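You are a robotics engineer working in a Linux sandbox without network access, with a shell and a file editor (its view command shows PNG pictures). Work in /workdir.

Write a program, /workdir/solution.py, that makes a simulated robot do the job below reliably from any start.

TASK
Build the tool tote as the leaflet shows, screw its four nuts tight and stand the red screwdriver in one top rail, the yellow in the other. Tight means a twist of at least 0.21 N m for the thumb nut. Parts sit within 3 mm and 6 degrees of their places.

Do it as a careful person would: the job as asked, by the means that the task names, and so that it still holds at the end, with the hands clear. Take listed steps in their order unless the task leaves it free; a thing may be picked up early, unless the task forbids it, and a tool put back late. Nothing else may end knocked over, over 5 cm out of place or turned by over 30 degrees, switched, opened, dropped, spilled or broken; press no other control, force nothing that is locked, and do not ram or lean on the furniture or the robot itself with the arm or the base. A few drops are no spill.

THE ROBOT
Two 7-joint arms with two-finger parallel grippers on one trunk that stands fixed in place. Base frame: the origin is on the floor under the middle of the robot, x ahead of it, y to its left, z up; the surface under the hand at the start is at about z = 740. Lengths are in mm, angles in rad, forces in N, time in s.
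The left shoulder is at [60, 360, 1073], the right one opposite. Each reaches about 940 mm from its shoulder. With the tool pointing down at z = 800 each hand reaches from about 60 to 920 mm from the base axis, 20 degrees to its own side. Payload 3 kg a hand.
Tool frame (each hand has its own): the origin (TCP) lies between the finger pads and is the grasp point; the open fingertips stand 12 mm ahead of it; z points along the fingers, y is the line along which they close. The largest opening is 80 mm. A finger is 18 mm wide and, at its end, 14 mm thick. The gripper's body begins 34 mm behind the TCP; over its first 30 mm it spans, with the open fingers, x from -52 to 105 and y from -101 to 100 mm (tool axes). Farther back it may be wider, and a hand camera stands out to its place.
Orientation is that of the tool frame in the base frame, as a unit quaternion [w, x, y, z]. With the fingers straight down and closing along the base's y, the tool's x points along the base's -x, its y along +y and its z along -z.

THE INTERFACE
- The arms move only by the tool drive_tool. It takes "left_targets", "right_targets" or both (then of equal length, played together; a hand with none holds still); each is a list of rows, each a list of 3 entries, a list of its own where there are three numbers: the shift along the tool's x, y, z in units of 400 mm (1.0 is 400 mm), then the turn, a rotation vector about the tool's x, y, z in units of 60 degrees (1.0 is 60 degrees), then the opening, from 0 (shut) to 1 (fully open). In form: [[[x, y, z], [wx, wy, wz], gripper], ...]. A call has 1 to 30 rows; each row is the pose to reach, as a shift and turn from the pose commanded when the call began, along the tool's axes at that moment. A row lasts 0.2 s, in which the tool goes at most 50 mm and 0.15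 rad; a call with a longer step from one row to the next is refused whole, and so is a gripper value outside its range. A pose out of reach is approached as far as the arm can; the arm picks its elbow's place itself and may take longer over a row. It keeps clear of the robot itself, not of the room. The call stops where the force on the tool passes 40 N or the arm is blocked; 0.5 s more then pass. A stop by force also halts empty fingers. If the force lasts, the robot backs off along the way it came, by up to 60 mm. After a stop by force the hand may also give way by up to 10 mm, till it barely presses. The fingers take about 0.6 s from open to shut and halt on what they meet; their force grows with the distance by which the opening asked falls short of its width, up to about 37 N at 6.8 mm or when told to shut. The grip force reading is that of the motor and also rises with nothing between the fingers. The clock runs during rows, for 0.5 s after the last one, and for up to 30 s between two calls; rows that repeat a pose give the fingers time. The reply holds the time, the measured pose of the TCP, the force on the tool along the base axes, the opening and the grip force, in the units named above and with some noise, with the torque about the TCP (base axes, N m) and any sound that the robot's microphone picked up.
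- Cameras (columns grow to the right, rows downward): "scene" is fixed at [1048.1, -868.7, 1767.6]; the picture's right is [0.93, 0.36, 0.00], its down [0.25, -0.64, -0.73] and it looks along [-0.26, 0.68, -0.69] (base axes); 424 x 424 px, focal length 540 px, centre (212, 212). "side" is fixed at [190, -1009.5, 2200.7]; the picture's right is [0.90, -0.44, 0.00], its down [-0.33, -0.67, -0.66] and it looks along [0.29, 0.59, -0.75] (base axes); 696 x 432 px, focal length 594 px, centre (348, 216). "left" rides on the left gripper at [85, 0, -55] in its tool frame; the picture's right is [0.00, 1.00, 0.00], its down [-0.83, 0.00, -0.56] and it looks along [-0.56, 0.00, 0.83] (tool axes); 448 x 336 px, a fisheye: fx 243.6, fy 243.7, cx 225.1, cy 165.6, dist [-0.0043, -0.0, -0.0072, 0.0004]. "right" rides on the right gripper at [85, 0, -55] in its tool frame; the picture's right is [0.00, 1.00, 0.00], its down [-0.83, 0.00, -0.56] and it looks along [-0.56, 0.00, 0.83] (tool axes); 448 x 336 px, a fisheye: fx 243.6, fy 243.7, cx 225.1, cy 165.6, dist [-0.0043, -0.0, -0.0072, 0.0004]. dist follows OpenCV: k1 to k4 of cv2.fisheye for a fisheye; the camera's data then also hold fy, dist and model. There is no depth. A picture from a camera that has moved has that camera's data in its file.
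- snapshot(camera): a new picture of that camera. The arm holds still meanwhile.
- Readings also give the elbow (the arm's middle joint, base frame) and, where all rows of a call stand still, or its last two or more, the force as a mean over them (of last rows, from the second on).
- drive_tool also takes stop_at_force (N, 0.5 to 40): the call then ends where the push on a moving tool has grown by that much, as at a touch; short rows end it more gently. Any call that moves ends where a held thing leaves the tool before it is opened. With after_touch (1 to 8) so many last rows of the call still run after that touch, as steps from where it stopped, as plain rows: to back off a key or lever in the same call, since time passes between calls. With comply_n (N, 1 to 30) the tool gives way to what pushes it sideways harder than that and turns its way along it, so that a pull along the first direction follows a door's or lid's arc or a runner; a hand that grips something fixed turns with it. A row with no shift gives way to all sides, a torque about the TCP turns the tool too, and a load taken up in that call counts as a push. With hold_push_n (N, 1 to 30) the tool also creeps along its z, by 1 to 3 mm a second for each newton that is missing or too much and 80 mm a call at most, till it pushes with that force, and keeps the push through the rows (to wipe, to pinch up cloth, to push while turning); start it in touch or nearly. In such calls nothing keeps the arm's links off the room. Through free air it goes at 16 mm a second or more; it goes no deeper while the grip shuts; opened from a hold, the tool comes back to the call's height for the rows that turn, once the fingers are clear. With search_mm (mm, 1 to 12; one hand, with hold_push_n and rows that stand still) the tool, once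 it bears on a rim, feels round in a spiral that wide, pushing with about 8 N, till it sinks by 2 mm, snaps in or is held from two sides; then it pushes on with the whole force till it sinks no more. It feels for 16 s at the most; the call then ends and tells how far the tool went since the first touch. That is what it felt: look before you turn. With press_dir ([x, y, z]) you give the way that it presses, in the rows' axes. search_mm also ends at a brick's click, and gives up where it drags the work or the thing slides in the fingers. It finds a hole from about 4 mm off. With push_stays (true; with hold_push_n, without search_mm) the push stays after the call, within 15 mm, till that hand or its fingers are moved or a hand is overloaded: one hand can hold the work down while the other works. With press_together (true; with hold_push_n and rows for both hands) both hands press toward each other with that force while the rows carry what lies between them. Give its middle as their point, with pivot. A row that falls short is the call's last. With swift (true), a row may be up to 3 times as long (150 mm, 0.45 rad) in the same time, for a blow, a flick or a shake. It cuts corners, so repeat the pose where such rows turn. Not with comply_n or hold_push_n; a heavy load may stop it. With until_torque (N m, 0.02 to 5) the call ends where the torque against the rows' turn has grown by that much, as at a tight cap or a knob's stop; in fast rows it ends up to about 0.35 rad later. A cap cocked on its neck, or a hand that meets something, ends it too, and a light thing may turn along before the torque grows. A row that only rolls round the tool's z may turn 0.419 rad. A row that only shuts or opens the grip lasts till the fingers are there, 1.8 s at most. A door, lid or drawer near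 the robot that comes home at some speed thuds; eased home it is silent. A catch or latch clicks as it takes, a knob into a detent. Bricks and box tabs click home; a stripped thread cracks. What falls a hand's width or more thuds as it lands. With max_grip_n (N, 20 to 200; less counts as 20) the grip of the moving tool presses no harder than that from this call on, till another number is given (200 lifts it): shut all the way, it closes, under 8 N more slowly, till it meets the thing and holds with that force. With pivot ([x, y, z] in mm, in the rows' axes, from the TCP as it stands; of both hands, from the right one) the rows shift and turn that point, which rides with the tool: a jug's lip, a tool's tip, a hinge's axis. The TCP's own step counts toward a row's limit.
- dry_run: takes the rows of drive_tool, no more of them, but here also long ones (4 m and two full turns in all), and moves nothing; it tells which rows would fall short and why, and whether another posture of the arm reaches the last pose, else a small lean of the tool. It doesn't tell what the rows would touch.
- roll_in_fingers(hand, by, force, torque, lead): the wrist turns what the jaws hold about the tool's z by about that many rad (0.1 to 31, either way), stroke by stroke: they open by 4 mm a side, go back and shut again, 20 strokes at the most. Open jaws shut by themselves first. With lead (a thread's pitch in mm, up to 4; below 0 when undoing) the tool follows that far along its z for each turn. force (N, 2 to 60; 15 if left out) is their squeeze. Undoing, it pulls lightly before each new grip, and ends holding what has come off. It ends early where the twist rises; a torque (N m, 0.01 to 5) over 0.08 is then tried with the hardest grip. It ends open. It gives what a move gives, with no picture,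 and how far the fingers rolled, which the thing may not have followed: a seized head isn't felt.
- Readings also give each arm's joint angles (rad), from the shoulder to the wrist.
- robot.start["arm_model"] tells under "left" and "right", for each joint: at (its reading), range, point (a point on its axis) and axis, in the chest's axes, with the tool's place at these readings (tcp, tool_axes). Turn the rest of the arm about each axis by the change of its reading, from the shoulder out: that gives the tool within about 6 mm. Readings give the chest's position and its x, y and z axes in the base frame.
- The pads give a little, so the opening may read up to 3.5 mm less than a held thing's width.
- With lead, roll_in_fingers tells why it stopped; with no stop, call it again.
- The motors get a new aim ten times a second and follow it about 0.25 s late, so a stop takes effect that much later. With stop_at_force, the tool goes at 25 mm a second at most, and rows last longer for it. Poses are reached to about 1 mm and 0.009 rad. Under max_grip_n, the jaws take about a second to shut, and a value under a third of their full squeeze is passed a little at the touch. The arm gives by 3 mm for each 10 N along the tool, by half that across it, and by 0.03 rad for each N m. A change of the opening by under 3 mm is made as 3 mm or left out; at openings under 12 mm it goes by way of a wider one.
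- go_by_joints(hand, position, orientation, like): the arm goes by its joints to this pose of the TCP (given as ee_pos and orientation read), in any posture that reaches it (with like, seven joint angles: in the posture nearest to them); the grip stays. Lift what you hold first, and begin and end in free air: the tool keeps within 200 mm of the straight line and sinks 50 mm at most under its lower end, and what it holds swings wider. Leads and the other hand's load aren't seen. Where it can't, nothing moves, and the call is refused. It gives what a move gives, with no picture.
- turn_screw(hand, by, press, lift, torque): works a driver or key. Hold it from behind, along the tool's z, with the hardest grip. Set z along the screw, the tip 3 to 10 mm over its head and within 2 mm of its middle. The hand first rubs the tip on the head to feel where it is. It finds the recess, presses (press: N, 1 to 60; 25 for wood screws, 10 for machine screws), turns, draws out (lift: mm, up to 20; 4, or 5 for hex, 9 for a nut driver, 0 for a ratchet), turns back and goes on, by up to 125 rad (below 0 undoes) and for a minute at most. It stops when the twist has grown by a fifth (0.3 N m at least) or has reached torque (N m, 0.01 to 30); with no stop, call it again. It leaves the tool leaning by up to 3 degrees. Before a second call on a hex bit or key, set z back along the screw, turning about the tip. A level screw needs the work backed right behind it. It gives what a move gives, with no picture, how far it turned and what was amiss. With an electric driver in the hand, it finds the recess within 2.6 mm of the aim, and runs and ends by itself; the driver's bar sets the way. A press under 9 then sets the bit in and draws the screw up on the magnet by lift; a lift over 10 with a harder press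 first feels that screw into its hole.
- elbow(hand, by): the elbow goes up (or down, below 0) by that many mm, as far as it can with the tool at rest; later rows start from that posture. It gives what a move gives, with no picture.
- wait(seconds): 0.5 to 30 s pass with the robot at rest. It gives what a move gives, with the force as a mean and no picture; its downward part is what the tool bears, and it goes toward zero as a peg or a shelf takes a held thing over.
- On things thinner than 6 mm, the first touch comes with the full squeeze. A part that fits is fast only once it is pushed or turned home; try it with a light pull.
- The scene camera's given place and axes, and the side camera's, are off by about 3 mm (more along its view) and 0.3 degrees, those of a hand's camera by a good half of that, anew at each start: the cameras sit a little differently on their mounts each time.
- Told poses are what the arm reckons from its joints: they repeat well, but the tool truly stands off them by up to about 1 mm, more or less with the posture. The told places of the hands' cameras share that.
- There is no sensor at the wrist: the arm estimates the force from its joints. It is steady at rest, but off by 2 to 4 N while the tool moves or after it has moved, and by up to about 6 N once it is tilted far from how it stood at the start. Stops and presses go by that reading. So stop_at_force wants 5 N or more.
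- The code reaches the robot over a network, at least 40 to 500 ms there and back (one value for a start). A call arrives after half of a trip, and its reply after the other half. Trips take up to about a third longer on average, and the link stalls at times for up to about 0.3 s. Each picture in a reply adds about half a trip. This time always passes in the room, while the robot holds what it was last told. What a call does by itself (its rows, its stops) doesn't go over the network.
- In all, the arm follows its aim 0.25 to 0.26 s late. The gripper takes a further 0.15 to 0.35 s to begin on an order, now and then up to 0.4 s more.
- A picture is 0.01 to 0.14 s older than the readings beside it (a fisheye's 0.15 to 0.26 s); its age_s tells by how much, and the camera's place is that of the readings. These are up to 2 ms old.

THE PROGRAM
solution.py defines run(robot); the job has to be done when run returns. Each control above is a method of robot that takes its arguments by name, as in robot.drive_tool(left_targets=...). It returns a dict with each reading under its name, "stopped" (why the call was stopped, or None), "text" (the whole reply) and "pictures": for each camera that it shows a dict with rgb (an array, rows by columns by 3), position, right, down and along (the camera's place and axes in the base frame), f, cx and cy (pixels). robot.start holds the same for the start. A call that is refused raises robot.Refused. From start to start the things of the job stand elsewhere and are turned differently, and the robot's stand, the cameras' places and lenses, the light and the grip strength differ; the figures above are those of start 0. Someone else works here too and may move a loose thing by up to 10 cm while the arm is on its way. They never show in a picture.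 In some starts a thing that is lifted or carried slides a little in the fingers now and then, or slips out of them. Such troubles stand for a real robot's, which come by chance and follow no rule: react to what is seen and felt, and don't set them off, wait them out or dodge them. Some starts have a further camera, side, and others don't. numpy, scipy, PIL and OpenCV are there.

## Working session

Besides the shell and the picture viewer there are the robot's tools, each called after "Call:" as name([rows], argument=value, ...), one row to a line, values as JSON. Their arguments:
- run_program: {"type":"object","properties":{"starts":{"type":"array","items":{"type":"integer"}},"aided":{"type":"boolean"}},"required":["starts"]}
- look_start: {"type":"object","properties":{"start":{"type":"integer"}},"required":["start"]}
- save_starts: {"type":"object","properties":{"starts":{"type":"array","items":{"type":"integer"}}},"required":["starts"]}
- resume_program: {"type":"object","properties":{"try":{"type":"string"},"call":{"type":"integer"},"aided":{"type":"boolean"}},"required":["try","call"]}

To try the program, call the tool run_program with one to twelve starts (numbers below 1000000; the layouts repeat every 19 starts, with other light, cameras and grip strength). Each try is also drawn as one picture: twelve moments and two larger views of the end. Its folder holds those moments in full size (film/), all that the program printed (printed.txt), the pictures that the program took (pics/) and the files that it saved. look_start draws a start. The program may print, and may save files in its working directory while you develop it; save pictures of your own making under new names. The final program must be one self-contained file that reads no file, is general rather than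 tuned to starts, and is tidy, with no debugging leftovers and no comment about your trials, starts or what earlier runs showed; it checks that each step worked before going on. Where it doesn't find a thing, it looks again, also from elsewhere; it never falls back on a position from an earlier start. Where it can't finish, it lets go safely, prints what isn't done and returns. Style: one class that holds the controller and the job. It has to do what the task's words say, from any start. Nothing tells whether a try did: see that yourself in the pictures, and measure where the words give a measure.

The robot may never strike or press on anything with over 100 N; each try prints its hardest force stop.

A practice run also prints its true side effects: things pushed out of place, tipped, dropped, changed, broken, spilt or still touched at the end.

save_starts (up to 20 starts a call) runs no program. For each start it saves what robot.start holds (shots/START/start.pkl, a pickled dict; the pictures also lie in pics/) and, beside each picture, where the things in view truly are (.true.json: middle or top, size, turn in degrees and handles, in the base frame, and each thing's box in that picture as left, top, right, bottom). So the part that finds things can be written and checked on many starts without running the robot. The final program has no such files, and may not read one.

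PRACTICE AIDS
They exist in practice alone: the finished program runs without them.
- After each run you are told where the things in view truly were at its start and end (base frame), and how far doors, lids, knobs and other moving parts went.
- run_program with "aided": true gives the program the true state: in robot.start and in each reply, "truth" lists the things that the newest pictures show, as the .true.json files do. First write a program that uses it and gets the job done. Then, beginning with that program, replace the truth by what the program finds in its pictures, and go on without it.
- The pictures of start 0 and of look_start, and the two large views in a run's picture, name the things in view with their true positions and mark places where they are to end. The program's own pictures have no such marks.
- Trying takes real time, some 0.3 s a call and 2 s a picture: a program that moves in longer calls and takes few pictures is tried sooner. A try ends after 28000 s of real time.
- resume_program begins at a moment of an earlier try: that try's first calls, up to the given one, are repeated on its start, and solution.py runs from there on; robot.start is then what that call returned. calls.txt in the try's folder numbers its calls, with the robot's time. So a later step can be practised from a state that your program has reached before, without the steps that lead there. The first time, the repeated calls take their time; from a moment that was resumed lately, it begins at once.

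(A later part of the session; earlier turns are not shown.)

```bash
cd /workdir && cat src/55_look.py
```

```text
    # ------------------------------------------------------------ looking

    def look(self, hand):
        picture = self.robot.snapshot(camera=hand)["pictures"][hand]
        view = make_view(picture, self.width(hand), self.mount[hand])
        view.by = hand
        change = self.tcp(hand)[:3, 3] - view.tool[:3, 3]
        self.bias[hand] = self.bias[hand] + change
        self.aim[hand] = pose(*-change) @ self.aim[hand]
        return view

    def look_from(self, hand, T):
        self.travel(hand, self.pulled_in(hand, T, 8), rest=2)
        return self.look(hand)

    def sweep(self, hand, shift=0.0):
        """Pictures of the hand's half of the table: along its near edge, and back along the far one."""
        self.opening[hand] = 80.0
        ys = SIDE[hand] * (np.array([520, 350, 180, 10]) - shift)
        stations = [(650 + shift, y, 975, -15) for y in ys] + [(830 - shift, y, 955, 10) for y in ys[::-1]]
        return [self.look_from(hand, tool((x, y, z), self.bearing(hand, (x, y, z)) / 2, lean))
                for x, y, z, lean in stations]

    def calibrate(self, hand):
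        """Find how the camera sits on the hand from pictures of the floor with only the last joint turned."""
        spot = self.pulled_in(hand, tool((*self.floor[:2, 3], 935)), 30)[:3, 3]
        shots = []
        for turn in (-90, 0, 90, 180):
            view = self.look_from(hand, tool(spot, self.bearing(hand, spot) - SIDE[hand] * turn))
            T, quality, spread = fit(SHAPES["floor"], self.floor, [view], (4, 4, 3, 0.4, 0.4, 1.5))
            if quality > 0.55 and spread[:3].max() < 0.5:
                shots.append((view.told, inv(view.pose) @ T))
        if len(shots) < 3:
            return False
        points = [(x, y, z) for x, y in RODS for z in (DECK, ROD_TOP)]

        def misses(x):
            floor = carry(self.floor @ pose(x[6], x[7], 0, x[8]), points)
            gaps = [carry(told @ twist(x) @ seen, points) - floor for told, seen in shots]
            return np.r_[np.ravel(gaps), x[:3] / 2, x[3:6] / 0.2]

        x = least_squares(misses, np.zeros(9)).x
        self.mount[hand] = twist(x)
        self.floor = self.floor @ pose(x[6], x[7], 0, x[8])
        return True

    def screens(self, T, *but):
        return [(SHAPES[kind], place) for kind, place in self.things(*but) if apart(place, T) < 260]

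    def find(self, views, kind, count=1, area=WORKTOP):
        """The poses of up to so many parts of a kind that stand outside the tote, the surest first."""
        found, shape, info = [], self.tote() if kind == "floor" else SHAPES[kind], KINDS[kind]
        if kind == "floor" and not self.wanted("short"):
            info = info._replace(level=RIM, colour=None, sure=0.04)
        for score, T in candidates(views, shape, info, area, count + 4):
            if kind != "floor" and (np.abs((inv(self.floor) @ T)[:2, 3]) < (137, 82)).all():
                continue
            near = nearest_views(views, kind, T)
            ways = [T, T @ pose(yaw=180)] if kind in ("rail", "floor") else [T]
            foot = [(SHAPES["rack"], raised(T, -6))] if kind in BOARDS else []
            sigma = (6 if kind in BOARDS else 3, 3, 0, 0, 0, 3 if info.turn else 0)
            T, quality, _ = max((fit(shape, P, near, sigma, foot) for P in ways), key=lambda f: f[1])
            if score * quality > info.sure:
                found.append((score * quality, T))
        log("find", kind, [round(f[0], 2) for f in found])
        return [T for _, T in sorted(found, key=lambda f: -f[0])[:count]]

    def wanted(self, kind):
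        """The seats of a kind that are still empty."""
        return [seat for seat in KINDS[kind].seats
                if not any(p.kind == kind and apart(p.seat, seat) < 10 for p in self.built)]

    def due(self):
        """The kind of part that the leaflet asks for next."""
        return next((kind for kind in KINDS if self.wanted(kind)), None)

    def missing(self, kind):
        """How many more parts of a kind are needed than are known to lie about."""
        return len(self.wanted(kind)) - sum(p.kind == kind for p in self.loose)

    def note_stand(self, kind, T):
        self.stands = [p for p in self.stands if p.kind != kind] + [SimpleNamespace(kind=kind, pose=T)]

    def find_boards(self, views):
        """The rack and the boards that are still wanted, traced from the tall handle board."""
        known = [p.pose for p in self.stands if p.kind == "rack"]
        ways = [T @ pose(yaw=a) @ inv(IN_RACK[-1][1]) for T in self.find(views, "handle") for a in (0, 180)]
        ways = known + [T for T in ways if all(apart(P, T) < 120 for P in known)]
        if not ways:
            return
        load = merged([(SHAPES[kind], place) for kind, place in IN_RACK if self.wanted(kind)])
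        rack, quality, _ = max((fit(load, T, nearest_views(views, "rack", T, 4), (3, 2, 0, 0, 0, 1.5), [(SHAPES["rack"], T)])
                                for T in ways), key=lambda f: f[1])
        rack = known[0] if known and quality < 0.4 else rack
        self.note_stand("rack", rack)
        for kind in BOARDS:
            fits = []
            for place in [place for k, place in IN_RACK if k == kind and self.missing(kind)]:
                others = [(SHAPES[k], rack @ P) for k, P in IN_RACK if P is not place and self.wanted(k)]
                others.append((SHAPES["rack"], rack))
                starts = [rack @ place @ pose(x) for x in ((0, -60, 60) if kind == "long" else (0,))]
                T, quality, _ = max((fit(SHAPES[kind], T, nearest_views(views, kind, T, 4), (20, 1, 0, 1, 0, 0.5), others)
                                     for T in starts), key=lambda f: f[1])
                log("board", kind, round(quality, 2), round(colour_share(nearest_views(views, kind, T, 4), kind, T, others), 2))
                if quality > KINDS[kind].seen and colour_share(nearest_views(views, kind, T, 4), kind, T, others) > 0.12:
                    fits.append((quality, SimpleNamespace(kind=kind, pose=T)))
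            self.loose += [part for _, part in sorted(fits, key=lambda f: -f[0])[:self.missing(kind)]]

    def find_in_seat(self, views, kind, seat, hands=()):
        """Take note of a part that is in this seat, or part of the way in. Tells whether there is one."""
        info, best = KINDS[kind], (None, 0.0)
        for height in np.arange(0, info.entry + 4, 8):
            start = raised(self.floor @ seat, height)
            T, quality, _ = fit(SHAPES[kind], start, views, (1, 1, 3, 1.5, 1.5, 1.5 * bool(info.turn)),
                                self.screens(start) + list(hands))
            best = (T, quality) if quality > best[1] + 0.08 else best
            if best[1] > info.seen + 0.15:
                break
        log("seated", kind, best[0] is not None and untwist(inv(self.floor @ seat) @ best[0]), round(best[1], 2))
        if best[1] < info.seen:
            return False
        heights = carry(inv(self.floor @ seat) @ best[0], ends(kind))[:, 2]
        if kind == "nut" and heights.mean() < THREAD + 1:
            self.built.append(SimpleNamespace(kind=kind, seat=raised(seat, max(heights.mean(), 0)), fast=False))
        elif heights.mean() < 3 and heights.max() < 5:
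            self.built.append(SimpleNamespace(kind=kind, seat=seat, fast=True))
        else:
            self.loose.append(SimpleNamespace(kind=kind, pose=best[0]))
        return True

    def fit_fallen(self, views, kind, T, spread):
        """Fit a part that may lie anyhow. A pose that is mostly hidden, or inside another thing, rates 0."""
        screens, near = self.screens(T), nearest_views(views, kind, T, 4)
        T, quality, _ = fit(SHAPES[kind], T, near, np.array([1, 1, 1, 2, 2, 1.5]) * spread, screens, middle_of(kind, T))
        points = carry(T, SKINS[kind])
        core = points + 3.5 * unit(points.mean(0) - points)
        inside = sum((distance(shape, carry(inv(P), core)) == 0).mean() for shape, P in screens)
        shown = [len(seen_edges(v, SHAPES[kind], inv(v.pose) @ T, screens_for(v, screens))) for v in near]
        sound = inside < 0.08 and points[:, 2].min() > TABLE - 8 and sum(shown) > 0.4 * len(SHAPES[kind].edges)
        return T, quality * sound

    def fallen_poses(self, views, kind, area):
        """The likeliest (pose, quality) pairs for a part that lies flat or askew on the table or on something."""
        feet = (0, 7, 20) + ((RIM,) if len(self.built) > 2 else ())
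        fits = [self.fit_fallen(views, kind, T, 3.5) for T in search(views, kind, area, feet, self.cloud(), 40)]
        fits = [self.fit_fallen(views, kind, T, 2) for T, _ in sorted(fits, key=lambda f: -f[1])[:10]]
        return sorted(fits, key=lambda f: -f[1])

    def find_fallen(self, views, kind, area):
        """Look for a part that has fallen, and make sure of it from close by."""
        least, tried, fits = KINDS[kind].seen * (LEAST_FALLEN if area is WORKTOP else 1), [], []
        for T, quality in self.fallen_poses(views, kind, np.minimum(area, [[LEAFLET_FOOT + 15], [np.inf]])):
            spot = middle_of(kind, T)
            if quality > 0.6 * KINDS[kind].seen and len(tried) < 3 and all(apart(spot, P) > 25 for P in tried):
                tried.append(spot)
                fits.append(self.look_closely(views, kind, T))
                if fits[-1][1] > KINDS[kind].seen:
                    break
        T, quality = max(fits, key=lambda f: f[1], default=(None, 0))
        if quality > least:
            self.loose.append(SimpleNamespace(kind=kind, pose=alike(kind, T)[0]))

    def look_closely(self, views, kind, T):
        """Fit a part, either way up, with two more pictures from close by."""
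        spot = middle_of(kind, T)
        hand = min(HANDS, key=lambda h: apart(spot, pose(*self.shoulder[h])))
        close = [self.look_from(hand, self.viewpoint(hand, spot[:3, 3], turn)) for turn in (-50, 50)]
        ways = [T] + ([flipped(kind, T)] if len(alike(kind, T)) == 1 else [])
        fits = [self.fit_fallen(close + views, kind, P, spread) for P in ways for spread in (1, 3)]
        for i, (T, _) in enumerate(fits):
            if np.linalg.norm(carry(T - grounded(kind, T), SKINS[kind]), axis=1).max() < 5.5:
                fits[i] = self.fit_fallen(close + views, kind, grounded(kind, T), np.array([2, 2, 0, 0, 0, 1]))
        log("close", kind, [(middle_of(kind, T)[:3, 3].round(), round(tilt_of(T)), round(float(q), 2)) for T, q in fits])
        return max(fits, key=lambda f: f[1])

    def viewpoint(self, hand, spot, turn):
        """A tool pose from which the camera sees a spot from as near as is safe."""
        cloud, yaw = self.cloud(), self.bearing(hand, spot) + turn
        poses = [self.pulled_in(hand, pose(*spot[:2], z, yaw) @ tool((10, 0, 0)), 8) for z in range(860, 1001, 20)]
        return next((T for T in poses if T[2, 3] > spot[2] + 100 and self.room(hand, T, 80, cloud) > 20), poses[-1])

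    def recognise(self, views, area):
        """Find all that is not yet in the tote. Tells whether nothing is missing."""
        known, self.loose, self.built = self.loose, [], [p for p in self.built if p.fast]
        kind = self.due()
        for seat in self.wanted(kind) if kind else ():
            self.find_in_seat(nearest_views(views, kind, self.floor @ seat), kind, seat)
        if self.wanted("handle"):
            self.find_boards(views)
        for kind in SMALL + DRIVERS:
            if self.missing(kind):
                self.loose += [SimpleNamespace(kind=kind, pose=T) for T in self.find(views, kind, self.missing(kind))]
        for nut in [p for p in self.small() if p.kind == "nut" and known and all(apart(p.pose, k.pose) > 6 for k in known)]:
            self.loose = [p for p in self.loose if p is not nut]        # it has moved, and may lie upside down
            T, quality = self.look_closely(views, "nut", nut.pose)
            if quality > KINDS["nut"].seen:
                self.loose.append(SimpleNamespace(kind="nut", pose=T if fallen(T) else nut.pose))
        feet = np.array([p.pose[:2, 3] for p in self.loose if p.kind in DRIVERS])
        if len(feet) == 2 and np.linalg.norm(feet[1] - feet[0]) < 110:
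            self.note_stand("block", pose(*feet.mean(0), TABLE, np.degrees(np.arctan2(*(feet[1] - feet[0])[::-1]))))
        if self.block_home is None:
            self.right_edge = min(self.right_edge, self.cloud()[:, 1].min())
        for kind in filter(self.missing, KINDS):
            self.find_fallen(views, kind, area)
        return not any(map(self.missing, KINDS))

    def tote(self):
        """All that is built, as one shape in the floor's frame."""
        return merged([(SHAPES[p.kind], p.seat) for p in self.built if p.kind != "nut"])

    def find_tote(self, views):
        """Find the tote near its last place, or else anywhere. Tells whether it was found."""
        if self.floor is not None:
            T, quality, _ = fit(self.tote(), self.floor, nearest_views(views, "floor", self.floor), (6, 6, 0, 0, 0, 2))
            log("tote again", untwist(inv(self.floor) @ T), round(quality, 2))
            if quality > 0.5:
                self.floor = T
                return True
        for self.floor in self.find(views, "floor"):
            return True
        return False

    def survey(self, suspect):
        """Look the table over, from other places too while something is missing; for that, near the suspect place first.

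        While one hand holds a part, the other one only looks for the tote.
        """
        views, hands = [], [hand for hand in HANDS if not self.held[hand]]
        for shift in (0, 60, -50):
            views += [view for hand in hands for view in self.sweep(hand, shift)]
            if not self.find_tote(views):
                continue
            if len(hands) == 1:
                return
            for hand in HANDS[::-1]:
                self.calibrated[hand] = self.calibrated[hand] or self.calibrate(hand)
            for view in views:
                view.pose = view.told @ self.mount[view.by]
            area = WORKTOP if shift or suspect is None else np.clip(suspect[:2, 3:] + (-220, 220), *np.hsplit(np.array(WORKTOP), 2))
            if self.recognise(views, area) and all(self.calibrated.values()):
                return
        raise Trouble("not all parts can be found")

    def sight(self, hand, part, spread):
        """Refine a loose part's pose from a new picture; a board's together with its neighbours in the rack."""
        view, info = self.look(hand), KINDS[part.kind]
        start, least = stance(part.pose), info.seen
        screens = self.screens(start, part) + [self.hand_at(OTHER[hand])]
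        if fallen(start):
            T, quality, left = fit(SHAPES[part.kind], start, [view], (spread, spread, 0.7, 1, 1, spread / 2), screens,
                                   middle_of(part.kind, start))
            least *= LEAST_FALLEN - 0.1
        else:
            if part.kind in BOARDS:
                start, spread, least = self.sight_rack(view, part, spread), 0.4, least - 0.08
            lean = 1.0 if part.kind in BOARDS + DRIVERS else 0.1
            sigma = (spread, spread, 0.3, lean, lean if part.kind in DRIVERS else 0.1, spread / 2 if info.turn else 0)
            T, quality, left = fit(SHAPES[part.kind], start, [view], sigma, screens)
        log("sight", part.kind, untwist(inv(part.pose) @ T), round(quality, 2), left)
        if quality < least:
            raise Trouble(f"a {info.name} is not where it was")
        part.pose = T

    def sight_rack(self, view, board, spread):
        """Where a picture shows a board, taken as one with the others that stand near it."""
        start = upright(board.pose)
        rest = [p for p in self.loose if p.kind in BOARDS and p is not board and apart(p.pose, start) < 330
                and p.pose[2, 3] < TABLE + 9 > start[2, 3] and not fallen(p.pose)]
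        placed = [(SHAPES[board.kind], start)] + [(SHAPES[p.kind], p.pose) for p in rest]
        T, quality, left = fit_all(placed, [view], (spread, spread, 0.3, 0.1, 0.1, spread / 4),
                                   self.screens(start, board, *rest))
        log("rack", untwist(inv(start) @ T), round(quality, 2), left)
        for p in rest + [p for p in self.stands if p.kind == "rack" and start[2, 3] < TABLE + 9]:
            p.pose = pose(*(T @ inv(start) @ p.pose)[:2, 3], p.pose[2, 3], yaw_of(T @ inv(start) @ p.pose))
        return T

    def hand_at(self, hand):
        return solid(PALM + fingers(self.width(hand))), self.tcp(hand)

    def tote_in(self, view, spread, others=()):
        """Where a picture shows the tote."""
        held = [(SHAPES[p.kind], self.tcp(h) @ p.grasp) for h, p in self.held.items() if p]
        screens, fits = [*held, *others, self.hand_at(OTHER[view.by])], []
        for size in (spread, 3 * spread + 2):
            fits.append(fit(self.tote(), self.floor, [view], (size, size, 1, 0.2, 0.2, size / 3), screens))
            log("tote", view.by, untwist(inv(self.floor) @ fits[-1][0]), round(fits[-1][1], 2), fits[-1][2])
            if fits[-1][1] > 0.5:
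                break
        T, quality, _ = fits[-1] if fits[-1][1] > fits[0][1] + 0.1 else fits[0]
        if quality < KINDS["floor"].seen:
            raise Trouble("the tote is not where it was")
        return T

    def lookout(self, hand):
        """A pose from which the hand sees, from the side, what the other hand holds."""
        holder, part = self.aim[OTHER[hand]], self.held[OTHER[hand]]
        target = carry(holder @ part.grasp, (0, 0, 20))
        ahead = LENS + 340 * np.array([-np.sin(np.radians(52)), 0, np.cos(np.radians(52))])
        cloud = self.cloud()
        spots = [tool(target, yaw, lean) @ pose(*-ahead) for yaw in range(-150, 151, 15) for lean in (25, 15)]
        spots = [T for T in spots if SIDE[hand] * (T[1, 3] - holder[1, 3]) > 80 and self.reaches(hand, T, 15)
                 and self.room(hand, T, 80, cloud) > 20]
        return min(spots, default=None, key=lambda T: abs(T[:2, 1] @ holder[:2, 1]) + apart(T, self.home(hand)) / 1000
                   - T[2, 2] * 2)

    def side_views(self, hand, spread, others=()):
        """The other hand's picture, if it stands by to look, placed so that it agrees on where the tote is."""
        if apart(self.aim[OTHER[hand]], self.home(OTHER[hand])) < 8:
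            return []
        view = self.look(OTHER[hand])
        view.pose = self.floor @ inv(self.tote_in(view, spread, others)) @ view.pose
        return [view]

    def sight_held(self, views, spread):
        """Refine how the held part sits in the fingers. Tells whether it was seen there.

        It can only slide between the pads; the other hand's picture, which judges depth badly, has a say in that alone.
        """
        own, part = views[0], self.held[views[0].by]
        tote = [(self.tote(), self.floor)]
        terms = [(v, SHAPES[part.kind],
                  lambda x, A=inv(v.pose) @ own.tool, say=1 if v is own else BETWEEN_PADS: A @ twist(x * say) @ part.grasp,
                  screens_for(v, tote if v is own else tote + [(own.hand, own.tool)])) for v in views]
        best = None
        for size in (spread, 7):
            found = align(terms, (size, 0.4, size, min(size, 3) if part.kind in DRIVERS else 0.4, size, 0.4))
            log("held", part.kind, found[0], round(found[1], 2), found[2])
            shown = sum(len(seen_edges(v, shape, place(found[0]), screens)) for v, shape, place, screens in terms)
            if best is None or (found[1] > best[1] + 0.1 and shown > 0.7 * best[2]):
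                best = found[0], found[1], shown
            if best[1] > 0.6:
                break
        if best[1] > 0.3:
            part.grasp = twist(best[0]) @ part.grasp
        return best[1] > 0.3
```

```bash
cd /workdir && cat src/60_plan.py
```

```text
    # ------------------------------------------------------------ planning

    def way_cost(self, hand, way, opening, cloud, least):
        """What it costs for the hand to pass these poses with little room; 0 if it can't."""
        if not all(T[2, 2] < -0.5 and self.reaches(hand, T) for T in way):
            return 0.0
        gap = 25.0
        for T in way:
            gap = min(gap, self.room(hand, T, opening, cloud))
            if gap < least:
                return 0.0
        return (26 - gap) / 10

    def approach(self, hand, part, grasp):
        """The poses that the hand passes to take a part."""
        T = stance(part.pose) @ grasp
        return [T, T @ pose(z=-45), self.pulled_in(hand, T @ pose(z=-110), 6), raised(T, lift(part.kind))]

    def holds(self, part, cloud, hands=HANDS, ways=None):
        """The ways to get hold of a part, those with the cheapest grasp first."""
        for (cost, grasp), hand in itertools.product(GRASPS[part.kind] if ways is None else ways, hands):
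            T, opening = stance(part.pose) @ grasp, gape(part.kind, grasp)
            tight = T[2, 2] < -0.5 and fingertips(T, opening) > TABLE + 0.5 and self.reaches(hand, T) and \
                self.way_cost(hand, self.approach(hand, part, grasp), opening, cloud, 4)
            if tight:
                yield Hold(hand, grasp, cost, tight + abs(T[1, 3] - self.shoulder[hand][1]) / 1000)

    def plan(self, part, places, entry, hold=None, ways=None, keep_off=NOTHING):
        """The cheapest move of a part, with this hold or any, to one of the (cost, pose) places from that height down."""
        cloud, best = self.cloud(part), None
        there = heap(cloud, keep_off)
        for hand, grasp, cost, cramp in [hold] if hold else self.holds(part, cloud, ways=ways):
            if best and cost + 1 > best.cost:
                break
            held, first = squared(part.kind, grasp), split(self.shoulder[hand], part.pose @ grasp)[6]
            for (extra, place), turn in itertools.product(places, turns(part.kind)):
                T = place @ turn @ held
                facing = (self.floor[:2, 3] - T[:2, 3]) @ T[:2, 0] / 300 if entry else 0.0
                total = cost + cramp + extra + 0.5 + facing
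                if (best and total >= best.cost) or not self.reaches(hand, T):
                    continue
                total += abs(split(self.shoulder[hand], T)[6] - first) / 300
                if best and total >= best.cost:
                    continue
                way = [raised(T, h) for h in (0, entry / 2, entry + HOVER)] + [T @ pose(z=-30)]
                tight = self.way_cost(hand, way, KINDS[part.kind].width + 12, there, 2.5)
                if tight and (not best or total + tight / 2 < best.cost):
                    best = SimpleNamespace(cost=total + tight / 2, part=part, hand=hand, grasp=grasp, place=place @ turn)
        return best

    def plan_seat(self, part, hold=None):
        """The cheapest move of a part into the tote."""
        places = [(0.0, self.floor @ seat) for seat in self.wanted(part.kind)]
        if part.kind == "nut" and hold and hold.grasp[2, 2] > -0.995:
            return None
        move = self.plan(part, places, KINDS[part.kind].entry, hold, UPRIGHT_ON_NUT if part.kind == "nut" else None)
        if move:
            move.seat = inv(self.floor) @ move.place
        return move

    def handy(self, part, keep_off):
        """Whether a part could be picked up with little lean if these points were in the way too."""
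        limit, hands = (1, ["right"]) if part.kind == "nut" else (5, HANDS)
        ways = [way for way in GRASPS[part.kind] if way[0] < limit]
        return any(self.holds(part, heap(self.cloud(part), keep_off), hands, ways))

    def hemmed(self, part, tote):
        """Whether the screwdrivers and the finished tote will leave the hands too little room at a part."""
        return not any(hold.cramp < 2.2 and hold.cost < 9 for hold in self.holds(part, heap(tote, self.block_at_home())))

    def block_at_home(self):
        """Points on the screwdrivers and their block, where it belongs."""
        load = self.block_load()
        back = pose() if self.block_home is None else self.block_home @ inv(load[0].pose)
        return heap(*(carry(back @ p.pose, SKINS[p.kind]) for p in load))

    def if_moved(self, parts, shift, test, part):
        """What the test would say of a part if these parts were shifted."""
        poses = [p.pose for p in parts]
        for p in parts:
            p.pose = shift @ p.pose
        answer = test(part)
        for p, T in zip(parts, poses):
            p.pose = T
        return answer

    def if_at(self, part, place, test):
        return self.if_moved([part], place @ inv(part.pose), test, part)

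    def plan_aside(self, part, keep_off, good, hold=None):
        """The cheapest move of a part to a free spot that passes the test, away from these points."""
        if not (hold or any(self.holds(part, self.cloud(part)))):
            return None
        tree = cKDTree(np.unique(np.r_[self.cloud(part), keep_off][:, :2].round(), axis=0))
        spots = np.stack(np.meshgrid(np.arange(540, 880, 12), np.arange(self.right_edge, 460, 12), [0]), -1).reshape(-1, 3)
        spots = spots[tree.query(spots[:, :2], distance_upper_bound=30)[0] > 26]
        places = []
        for yaw in range(0, min(KINDS[part.kind].turn, 180) or 1, 30):
            rims = spots[:, None] + carry(pose(yaw=yaw), footprint(part.kind))
            gaps = tree.query(rims[..., :2], distance_upper_bound=80)[0].min(1).clip(0, 80)
            inside = ((rims[..., :2] > (NEAR_EDGE + 10, self.right_edge + 10)) & (rims[..., :1] < LEAFLET_FOOT - 20)).all((1, 2))
            for (x, y, _), gap in zip(spots[inside & (gaps > 14)], gaps[inside & (gaps > 14)]):
                T = pose(x, y, TABLE, yaw)
                cost = max((38 - gap) / 10, (gap - 38) / 60) + apart(T, part.pose) / 600 + max(0, y + 150) / 200
                places += [(cost, T @ pose(yaw=half)) for half in range(0, KINDS[part.kind].turn or 1, 180)]
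        places = (p for p in sorted(places, key=lambda p: p[0])[:900] if self.if_at(part, p[1], good))
        for _ in range(8):
            move = self.plan(part, list(itertools.islice(places, 8)), 0, hold, keep_off=keep_off)
            if move:
                return move
        return None

    def plan_hand_over(self, giver, good):
        """Where the part in one hand is to be held, and how the other one takes it so that the test is passed."""
        part, taker, cloud = self.held[giver], OTHER[giver], self.cloud()
        given = inv(part.grasp)
        for turn, grasp in itertools.islice(takings(part.kind, given), 40):
            taken = turn @ grasp
            down, across = given[:3, 2] + taken[:3, 2], SIDE[giver] * (taken[:3, 2] - given[:3, 2])
            level = np.eye(4)
            down = down if np.linalg.norm(down) > 0.1 else given[:3, 0]
            level[:3, :3] = Rotation.align_vectors([(0, 1, 0), -UP], [unit(across), unit(down)])[0].as_matrix()
            level = level @ pose(*-given[:3, 3])
            for z, y, x, pitch in itertools.product((930, 980, 1030), (0, -90, 90), (600, 550), (0, -30, 30, -60, 60)):
                place = twist([x, y, z, 0, pitch, 0]) @ level
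                ways = [(giver, place @ given), (giver, place @ given @ pose(z=-60)),
                        (taker, place @ taken), (taker, place @ taken @ pose(z=-110))]
                if all(self.reaches(hand, T, 20) and self.room(hand, T, 80, cloud) > 20 for hand, T in ways):
                    twin = SimpleNamespace(kind=part.kind, pose=place @ turn)
                    if good(twin, Hold(taker, grasp, 0, 0)):
                        return SimpleNamespace(place=place, turn=turn, grasp=grasp)
                    break
        return None

    def plan_slide(self, part, ways, shifts, good):
        """The first of these slides over the table after which the part lies free and passes the test."""
        cloud, points = self.cloud(part), carry(part.pose, SKINS[part.kind])[:, :2]
        racks = [p for p in self.stands if p.kind == "rack" and part.kind in BOARDS and not fallen(part.pose)]
        tree = cKDTree(np.unique(heap(self.cloud(part, *racks), self.block_at_home())[:, :2].round(), axis=0))
        points = np.unique((points / 6).round(), axis=0) * 6
        starts = sorted(itertools.islice(self.holds(part, cloud, ways=ways), 60), key=lambda hold: hold.cost + hold.cramp)[:12]
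        flat = levelled(part.kind, part.pose) if fallen(part.pose) else part.pose
        flat = raised(flat, (TABLE - carry(flat, SKINS[part.kind])[:, 2].min()) * fallen(part.pose))
        for shift in shifts if starts else ():
            route = np.linspace((0, 0), shift, 9)
            overlap = (tree.query(points + route[:, None], distance_upper_bound=6)[0] < 6).sum(1)
            if overlap[-1] or overlap.max() > overlap[0] or (points + shift < (NEAR_EDGE, self.right_edge)).any():
                continue
            for hand, grasp, _, _ in starts:
                way = [pose(*step) @ stance(part.pose) @ grasp for step in route[:0:-2]]
                if self.way_cost(hand, way, gape(part.kind, grasp), cloud, 4):
                    if self.if_at(part, pose(*shift) @ flat, good):
                        return SimpleNamespace(part=part, hand=hand, grasp=grasp, shift=pose(*shift))
                    break
        return None

    def plan_fingertip_slide(self, part, good):
        shifts = sorted(itertools.product(range(-150, 151, 25), repeat=2), key=lambda s: np.hypot(*s))[1:]
        return self.plan_slide(part, on_top(part), shifts, good)

    def in_reach(self, part, *but):
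        """Whether a hand could get at a part, were the other small parts and these things not there."""
        return any(hold.cramp < 2.2 for hold in self.holds(part, self.cloud(*self.small(), *but), ways=touches(part)))

    def block_load(self):
        """The screwdrivers' block and the screwdrivers in it."""
        return [p for p in self.stands + self.loose if p.kind in ("block",) + DRIVERS]

    def small(self, *but):
        return [p for p in self.loose if p.kind in SMALL and not any(p is b for b in but)]

    def plan_pull(self, shift):
        """A pull of the screwdrivers' block along its length by the screwdriver that goes ahead, small parts apart."""
        block, *drivers = load = self.block_load()
        driver = max(drivers, key=lambda p: p.pose[:2, 3] @ shift)
        route = [pose(*shift * share) for share in (0.25, 0.5, 0.75, 1.0)]
        swept = np.concatenate([carry(T @ block.pose, footprint("block")) for T in route])
        around = self.cloud(*load, *self.small())
        on_table = (swept[:, :2] > (NEAR_EDGE, self.right_edge - 20)).all()
        if on_table and cKDTree(around[:, :2]).query(swept[:, :2])[0].min() > 8:
            for hand, grasp, _, _ in self.holds(driver, self.cloud(driver)):
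                if self.way_cost(hand, [T @ driver.pose @ grasp for T in route], gape("red", grasp), self.cloud(*load), 4):
                    return SimpleNamespace(part=driver, hand=hand, grasp=grasp, shift=route[-1], swept=swept)
        return None

    def site_cost(self, T):
        """How badly the floor at T suits: the right hand turns all nuts, the left one brings all boards."""
        def lack(hand, kind, height):
            spots = [(T @ seat)[:3, 3] + (0, 0, height) for seat in KINDS[kind].seats]
            return max(0.0, 15 - min(posture(self.shoulder[hand], tool(p)).stretch for p in spots))

        points = carry(T, FLOOR_RIM)
        tall = [carry(p.pose, (x, 0, 0)) for p in self.loose if p.kind in DRIVERS + ("handle",)
                for x in ((-60, 0, 60) if p.kind == "handle" else (0,))]
        crowded = max([0.0] + [135 - np.linalg.norm((points - p)[:, :2], axis=1).min() for p in tall])
        return lack("right", "nut", 15) + lack("left", "short", 62) / 3 + lack("left", "long", 62) / 3 + \
            max(0.0, NEAR_EDGE - points[:, 0].min()) + crowded / 10

    def shut_out(self, part):
        """A test of whether the floor and its posts, at some pose, would keep the hands from a part."""
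        posts = merged([(SHAPES[k], seat) for k in ("floor", "post") for seat in KINDS[k].seats])
        points, cloud = skin(posts, 10), self.cloud(*self.small(), *self.block_load(), *self.built)
        holds = list(itertools.islice(self.holds(part, cloud, ways=touches(part)), 30))
        return lambda T: not any(self.way_cost(hand, self.approach(hand, part, grasp), gape(part.kind, grasp),
                                               heap(carry(T, points)), 10) for hand, grasp, _, _ in holds)

    def routes(self, stuck):
        """Ways to drag the floor to a good site, as lists of its poses, the best first. The stuck parts can't be moved yet."""
        fixed = cKDTree(np.concatenate([carry(p.pose, SKINS[p.kind]) for p in self.stands])[:, :2])
        small = [(carry(p.pose, footprint(p.kind)), any(p is s for s in stuck),
                  (1 + (p.kind == "rail")) * (1 if self.handy(p, NOTHING) else 2)) for p in self.small()]
        start = np.r_[self.floor[:2, 3], yaw_of(self.floor)]
        slack = min(20.0, fixed.query(carry(self.floor, FLOOR_RIM)[:, :2])[0].min() - 1)
        sites = []
        for x, y, yaw in itertools.product((612, 630, 650, 670), range(-150, 70, 20), range(0, 180, 10)):
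            T = pose(x, y, TABLE, yaw)
            gap = fixed.query(carry(T, FLOOR_RIM)[:, :2])[0].min()
            if gap > 20:
                margin = np.mean([self.site_cost(T @ pose(yaw=a)) for a in (-4, 4)])
                sites.append((margin + max(0, 50 - gap) / 20 + apart(T, SITE) / 100, T))
        tests = [self.shut_out(p) for p in stuck]
        sites = [(cost + 6 * sum(test(T) for test in tests), T) for cost, T in sorted(sites, key=lambda s: s[0])[:60]]
        found = []
        for (cost, T), half in itertools.product(sorted(sites, key=lambda s: s[0])[:30], (0, 180)):
            end = np.r_[T[:2, 3], start[2] + wrap(yaw_of(T) + half - start[2])]
            for shares in BENDS if abs(end[2] - start[2]) < 125 else ():
                via = start + (end - start) * shares
                steps = np.r_[np.linspace(start, via, 6)[1:], np.linspace(via, end, 6)[1:]]
                route = [pose(x, y, TABLE, yaw) for x, y, yaw in steps]
                rims = np.array([carry(P, FLOOR_RIM)[:, :2] for P in route])
                if fixed.query(rims)[0].min() > slack and rims[..., 0].min() > NEAR_EDGE - 40:
                    blocked = sum(intrusion(route, points) / 2 if fast else effort * (intrusion(route, points) > 0)
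                                  for points, fast, effort in small)
                    found.append((cost + blocked + abs(end[2] - start[2]) / 60 + np.std(shares), route))
        return [route for _, route in sorted(found, key=lambda f: f[0])]

    def plan_drag(self, stuck=()):
        """A route for the floor, and the post, hand and grasp to drag it by: if it can be, the post that leads."""
        cloud = heap(*(carry(p.pose, SKINS[p.kind]) for p in self.loose if p.kind in DRIVERS + BOARDS))
        for route in self.routes(stuck)[:40]:
            ways = [(cost + strain([self.floor] + route, post.seat) / 15, post, grasp) for post in self.built
                    if post.kind == "post" for cost, grasp in GRASPS["post"] if cost < 7]
            for (_, post, grasp), hand in itertools.product(sorted(ways, key=lambda way: way[0]), HANDS[::-1]):
                way = [self.floor @ post.seat @ grasp @ pose(z=-110)] + [T @ post.seat @ grasp for T in [self.floor] + route]
                yaws = [split(self.shoulder[hand], T)[6] for T in way]
                if np.abs(np.diff(yaws)).max() < 90 and self.way_cost(hand, way, 52, cloud, 10):
                    return SimpleNamespace(route=route, post=post, hand=hand, grasp=grasp, wary=bool(stuck))
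        return None
```

```bash
cd /workdir && cat src/65_handle.py
```

```text
    # ------------------------------------------------------------ handling

    def come_to(self, hand, part, grasp):
        """Come near a part along the tool's axis, looking at it twice."""
        self.opening[hand] = gape(part.kind, grasp)
        first = stance(part.pose) @ grasp @ pose(z=-110)
        if part.kind == "handle" and not fallen(part.pose):     # seen edge-on, it is too like the ribs of the rack
            first = min((first @ pose(y=y) for y in (35, -35)), key=lambda T: apart(T, pose(*self.shoulder[hand])))
        self.travel(hand, self.pulled_in(hand, first, 6), rest=2)
        self.sight(hand, part, 4)
        self.move(hand, self.pulled_in(hand, stance(part.pose) @ grasp @ pose(z=-45), 2), step=25, rest=2)
        self.sight(hand, part, 1.5)

    def take_hold(self, hand, part, grasp):
        name, thick = KINDS[part.kind].name, span(part.kind, grasp)
        self.come_to(hand, part, grasp)
        goal = stance(part.pose) @ grasp
        thin = fingertips(goal, self.opening[hand]) < TABLE + 2.2       # then the table is felt for, to get a hold at all
        self.move(hand, goal @ pose(z=-28), step=25)
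        if self.feel(hand, raised(goal, -4 * thin), 8 - 3 * thin):
            if apart3(self.tcp(hand), goal) > 4.5:
                raise Trouble(f"the fingers met something on the way to a {name}")
            self.move(hand, raised(self.aim[hand], self.over(hand, self.aim[hand]) + (1.8 if thin else 2.8)), rest=1)
        if not thick - 4.5 < self.grip(hand, 0) < thick + 2.5:
            raise Trouble(f"the fingers did not close on a {name}")
        miss = untwist(inv(self.tcp(hand)) @ goal)
        part.grasp, part.span = twist(miss * BETWEEN_PADS) @ inv(squared(part.kind, grasp)), thick

    def pick(self, move):
        hand, part = move.hand, move.part
        self.take_hold(hand, part, move.grasp)
        self.held[hand], part.origin = part, stance(part.pose)
        self.loose = [p for p in self.loose if p is not part]
        self.move(hand, self.pulled_in(hand, raised(self.aim[hand], lift(part.kind)), 1), step=10)

    def let_go(self, hand):
        """Open a little, and draw back along the tool's axis."""
        self.held[hand] = None
        self.grip(hand, min(80.0, self.width(hand) + 12))
        self.move(hand, self.aim[hand] @ pose(z=-45), step=15, rest=2)

    def set_down(self, hand, place):
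        part = self.held[hand]
        self.travel(hand, raised(place, 40) @ inv(part.grasp), rest=2)
        if self.sight_held([self.look(hand)], 3):
            self.move(hand, raised(place, 10) @ inv(part.grasp), step=15)
        self.feel(hand, raised(place, -4) @ inv(part.grasp), 6)
        part.pose = place
        self.loose.append(part)
        self.let_go(hand)
        self.sight(hand, part, 2)

    def hand_over(self, giver, plan):
        """Hold a part out, and take it with the other hand."""
        part, taker = self.held[giver], OTHER[giver]
        self.travel(giver, plan.place @ inv(part.grasp), rest=2)
        self.sight_held([self.look(giver)], 3)
        taken = SimpleNamespace(kind=part.kind, pose=self.tcp(giver) @ part.grasp @ plan.turn, origin=part.origin)
        self.take_hold(taker, taken, plan.grasp)
        self.held[taker] = taken
        self.let_go(giver)
        self.move(giver, self.aim[giver] @ pose(z=-50))
        self.travel(giver, self.home(giver))
        self.sight_held([self.look(taker)], 3)

    def put_aside(self, parts, keep_off, good=None):
        """Take the first of the parts that can be taken to a free spot. Tells whether there was one."""
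        for part in parts:
            move = self.plan_aside(part, keep_off, good or (lambda p: self.handy(p, keep_off)))
            if move:
                self.pick(move)
                self.set_down(move.hand, move.place)
                return True
        return False

    def line_up(self, hand, seat, height, spread):
        """Bring the held part to this height over the seat. Gives the tool's pose for the seat itself."""
        part = self.held[hand]
        for _ in range(5):
            own = self.look(hand)
            seen = self.tote_in(own, spread)
            if part.kind != "rail" or np.linalg.norm(carry(seen, seat[:3, 3]) - carry(self.floor, seat[:3, 3])) > 3:
                self.floor = seen
            if not self.sight_held([own] + self.side_views(hand, 2), spread):
                raise Trouble(f"a {KINDS[part.kind].name} has moved in the fingers")
            goal = upright(self.floor @ seat) @ inv(part.grasp)
            points = carry(part.grasp, ends(part.kind))
            miss = carry(raised(goal, height), points) - carry(self.tcp(hand), points)
            across, down = np.linalg.norm(miss[:, :2], axis=1).max(), -miss[:, 2].mean()
            log("miss", round(across, 2), round(down, 1))
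            if across > 2 and down > 2:
                self.move(hand, raised(goal, height + down), step=10, turn=3)
            if across > 0.5 or abs(down) > 2:
                self.settle(hand, raised(goal, height), points)
            if across < 1.5 and abs(down) < 2:
                break
            spread = 1
        return goal

    def bring_over(self, move, seat):
        """Hold a part well above its seat, with the other hand looking on where its own camera can't tell."""
        hand, part = move.hand, move.part
        if not self.held[hand]:
            if part.kind == "rail":                         # in the hand it hides its rods, so they are looked at first
                self.opening[hand] = 80.0
                self.floor = self.tote_in(self.look_from(hand, raised(self.floor @ seat, 30) @ move.grasp), 3)
            self.pick(move)
        self.travel(hand, raised(self.floor @ seat, KINDS[part.kind].entry + HOVER) @ inv(part.grasp), rest=2)
        spot = self.lookout(OTHER[hand]) if part.kind in BOARDS + DRIVERS else None
        if spot is not None:
            self.opening[OTHER[hand]] = 80.0
            self.travel(OTHER[hand], spot, rest=2)

    def over(self, hand, goal):
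        return self.tcp(hand)[2, 3] - goal[2, 3]

    def lower(self, hand, goal):
        """Lower the held part toward its seat. Gives how far over it the part stays."""
        part = self.held[hand]
        entry = KINDS[part.kind].entry
        if part.kind in ("long", "rail") and self.over(hand, goal) > entry:
            if self.feel(hand, raised(goal, entry - 9), 7) and self.over(hand, goal) > entry - 5:
                return entry
            self.sight_held([self.look(hand)] + self.side_views(hand, 2), 3)
            slope = np.ptp(carry(self.tcp(hand) @ part.grasp, ends(part.kind))[:, 2])
            log("slope", round(slope, 1))
            if slope > 5:                                   # its far end has caught, which the arm can't feel
                return entry
        self.feel(hand, raised(goal, -4), 7)
        if 2.3 < self.over(hand, goal) < 12:
            log("height0", part.kind, round(self.over(hand, goal), 1))
            self.feel(hand, raised(goal, -4), 7)
        return self.over(hand, goal)

    def put_in(self, move):
        """Take a part, lower it into its seat and see that it sits there."""
        hand, part, info = move.hand, move.part, KINDS[move.part.kind]
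        self.bring_over(move, move.seat)
        height = info.entry
        for attempt, (dx, dy, yaw) in enumerate(DITHER):
            goal = self.line_up(hand, move.seat @ pose(dx, dy, 0, yaw), height + 5, 1 if attempt else 3)
            height = self.lower(hand, goal)
            log("height", part.kind, attempt, round(height, 1))
            if height < (12 if part.kind == "rail" else 2.3):       # a rail that is on its rods drops the rest
                break
            self.move(hand, raised(self.aim[hand], height + 5 - self.over(hand, goal)), step=5, rest=2)
        else:
            raise Trouble(f"a {info.name} does not go into its place")
        self.let_go(hand)
        own, placed = self.look(hand), [(SHAPES[part.kind], self.floor @ move.seat)]
        self.floor = self.tote_in(own, 1.5, placed)
        if not self.find_in_seat([own] + self.side_views(hand, 2, placed), part.kind, move.seat, [self.hand_at(hand)]):
            raise Trouble(f"a {info.name} is not seen in its place")

    def slide_board(self, board, good):
        """Draw a long board along its slot, so that the hand can take it beside the handle board."""
        shifts = [side * length * board.pose[:2, 0] for length in (60, 70, 50) for side in (1, -1)]
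        move = self.plan_slide(board, AT_BOARD_END, shifts, good)
        if move:
            self.take_hold(move.hand, board, move.grasp)
            self.move(move.hand, raised(move.shift @ stance(board.pose) @ move.grasp, 0.5), step=8, stop_at_force=15)
            board.pose = upright(self.tcp(move.hand) @ board.grasp)
            self.let_go(move.hand)
        return bool(move)

    def slide(self, part, good):
        """Draw a part over the table with the fingertips on its top, to where the fingers can get around it."""
        move = self.plan_fingertip_slide(part, good)
        if not move:
            return False
        hand = move.hand
        self.come_to(hand, part, move.grasp)
        self.move(hand, raised(stance(part.pose) @ move.grasp, 6), step=20)
        self.feel(hand, raised(stance(part.pose) @ move.grasp, -6), 5)
        start = self.aim[hand]
        path = between(self.shoulder[hand], start, move.shift @ start, 10)
        self.drive(hand, [start] * 8 + path, hold_push_n=8, press_dir=(-start[2, :3]).tolist())
        part.pose = pose(*(self.tcp(hand) - start)[:2, 3]) @ part.pose
        self.move(hand, raised(self.aim[hand], 10), step=10)
        self.move(hand, self.aim[hand] @ pose(z=-60), rest=2)
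        if fallen(part.pose):
            raise Trouble(f"a {KINDS[part.kind].name} that had fallen was drawn into the open")
        self.sight(hand, part, 8)
        return True

    def pull_block(self, move, keep_off):
        """Pull the screwdrivers' block, unless a part has to be taken out of its way first."""
        tree = cKDTree(move.swept[:, :2])
        blocking = [p for p in self.small() if tree.query(carry(p.pose, footprint(p.kind))[:, :2])[0].min() < 8]
        if blocking:
            return self.put_aside(blocking, np.r_[keep_off, move.swept])
        hand, driver, block = move.hand, move.part, self.block_load()[0]
        self.block_home = block.pose if self.block_home is None else self.block_home
        self.take_hold(hand, driver, move.grasp)
        start = self.aim[hand]
        self.move(hand, move.shift @ start, step=8, stop_at_force=12)
        for part in self.block_load():
            part.pose = pose(*(self.aim[hand] - start)[:2, 3]) @ part.pose
        self.let_go(hand)
        if apart(block.pose, self.block_home) < 20:
            self.block_home = None
        return True

    def shift_block(self, part, keep_off, good):
        """Pull the screwdrivers' block aside if only that lets a hand move the part."""
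        def movable(p):
            loose, self.loose = self.loose, [q for q in self.loose if q is p or q.kind not in SMALL]
            move = self.in_reach(p) and (self.plan_aside(p, keep_off, lambda q: self.handy(q, keep_off))
                                         or p.kind == "rail" and self.plan_fingertip_slide(p, good))
            self.loose = loose
            return move

        load = self.block_load()
        if len(load) < 3 or sum(p is part for p in self.pulled_for) > 1 or movable(part):
            return False
        for length, side in itertools.product((40, 70, 100, 130, 160), (1, -1)):
            shift = load[0].pose[:2, 0] * side * length
            move = self.plan_pull(shift)
            if move and self.if_moved(load, pose(*shift), movable, part) and self.pull_block(move, keep_off):
                self.pulled_for += [part] if self.block_home is not None else []
                return True
        return False

    def return_block(self, keep_off):
        """Pull the screwdrivers' block back to where it stood."""
        block = self.block_load()[0]
        along = block.pose[:2, 0]
        move = self.plan_pull(along * (along @ (self.block_home - block.pose)[:2, 3]))
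        if not (move and self.pull_block(move, keep_off)):
            raise Trouble("the screwdrivers' block can't be put back")

    def clear_around(self, part, keep_off, ways=None):
        """Take away one of the small parts that keep the hand from this one."""
        others = self.small(part)
        for hold in itertools.islice(self.holds(part, self.cloud(part, *others), ways=ways or touches(part)), 12):
            way = self.approach(hold.hand, part, hold.grasp)

            def clear(p):
                return self.way_cost(hold.hand, way, gape(part.kind, hold.grasp), heap(carry(p.pose, SKINS[p.kind])), 4)

            if self.put_aside([p for p in others if not clear(p)], keep_off, lambda p: clear(p) and self.handy(p, keep_off)):
                return True
        return False

    def kept_free(self, route):
        """Points that parts must not be put near: the floor's route, the tote at its end, the block's way back."""
        return heap(carry(route[-1], FINISHED), self.block_at_home(), *(carry(T, FLOOR_RIM * 1.15) for T in route))

    def make_room(self, parts, keep_off, good):
        """Do one thing that brings one of the parts nearer to passing the test. Tells whether there was one."""
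        return any(p.kind == "long" and self.slide_board(p, good) for p in parts) or \
            any(p.kind == "rail" and self.slide(p, good) for p in parts) or \
            any(self.in_reach(p) and self.clear_around(p, keep_off) for p in parts) or \
            any(p.kind in SMALL and self.shift_block(p, keep_off, good) for p in parts) or \
            any(not self.in_reach(p) and self.clear_around(p, keep_off) for p in parts)

    def misplaced(self, part, route):
        """Whether a part lies on the floor's route, or would be out of reach once the tote stands at its end."""
        return len(route) > 1 and intrusion(route, carry(part.pose, SKINS[part.kind])) > 0 or \
            self.hemmed(part, carry(route[-1], FINISHED))

    def clear_way(self, parts, route):
        """Do one thing toward getting these parts out of the way. Tells whether there was one."""
        keep_off, parts = self.kept_free(route), sorted(parts, key=lambda p: p.kind != "rail")
        return self.put_aside(parts, keep_off, lambda p: self.handy(p, keep_off) and not self.misplaced(p, route)) or \
            self.make_room([p for p in parts if not self.handy(p, NOTHING)], keep_off,
                           lambda p: self.handy(p, NOTHING) or not self.misplaced(p, route))

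    def drag_floor(self, drag):
        """Drag the floor by one of its posts."""
        hand, post = drag.hand, SimpleNamespace(kind="post", pose=self.floor @ drag.post.seat)
        self.built = [p for p in self.built if p is not drag.post]
        try:
            self.take_hold(hand, post, drag.grasp)
        finally:
            self.built.append(drag.post)
        stops = [self.aim[hand]] + [T @ drag.post.seat @ drag.grasp for T in drag.route]
        self.drive(hand, [T for A, B in zip(stops, stops[1:]) for T in between(self.shoulder[hand], A, B, 12, 4)])
        self.floor = drag.route[-1]
        self.let_go(hand)
        self.look_at_tote(hand)
        if any(intrusion(drag.route + [self.floor], carry(p.pose, SKINS[p.kind])) > 20 for p in self.small()):
            raise Trouble("the floor may have pushed a part along")

    def look_at_tote(self, hand):
        spot = self.floor[:3, 3] + (-30, 0, 250)
        self.floor = self.tote_in(self.look_from(hand, tool(spot, self.bearing(hand, spot) / 2)), 9)
```

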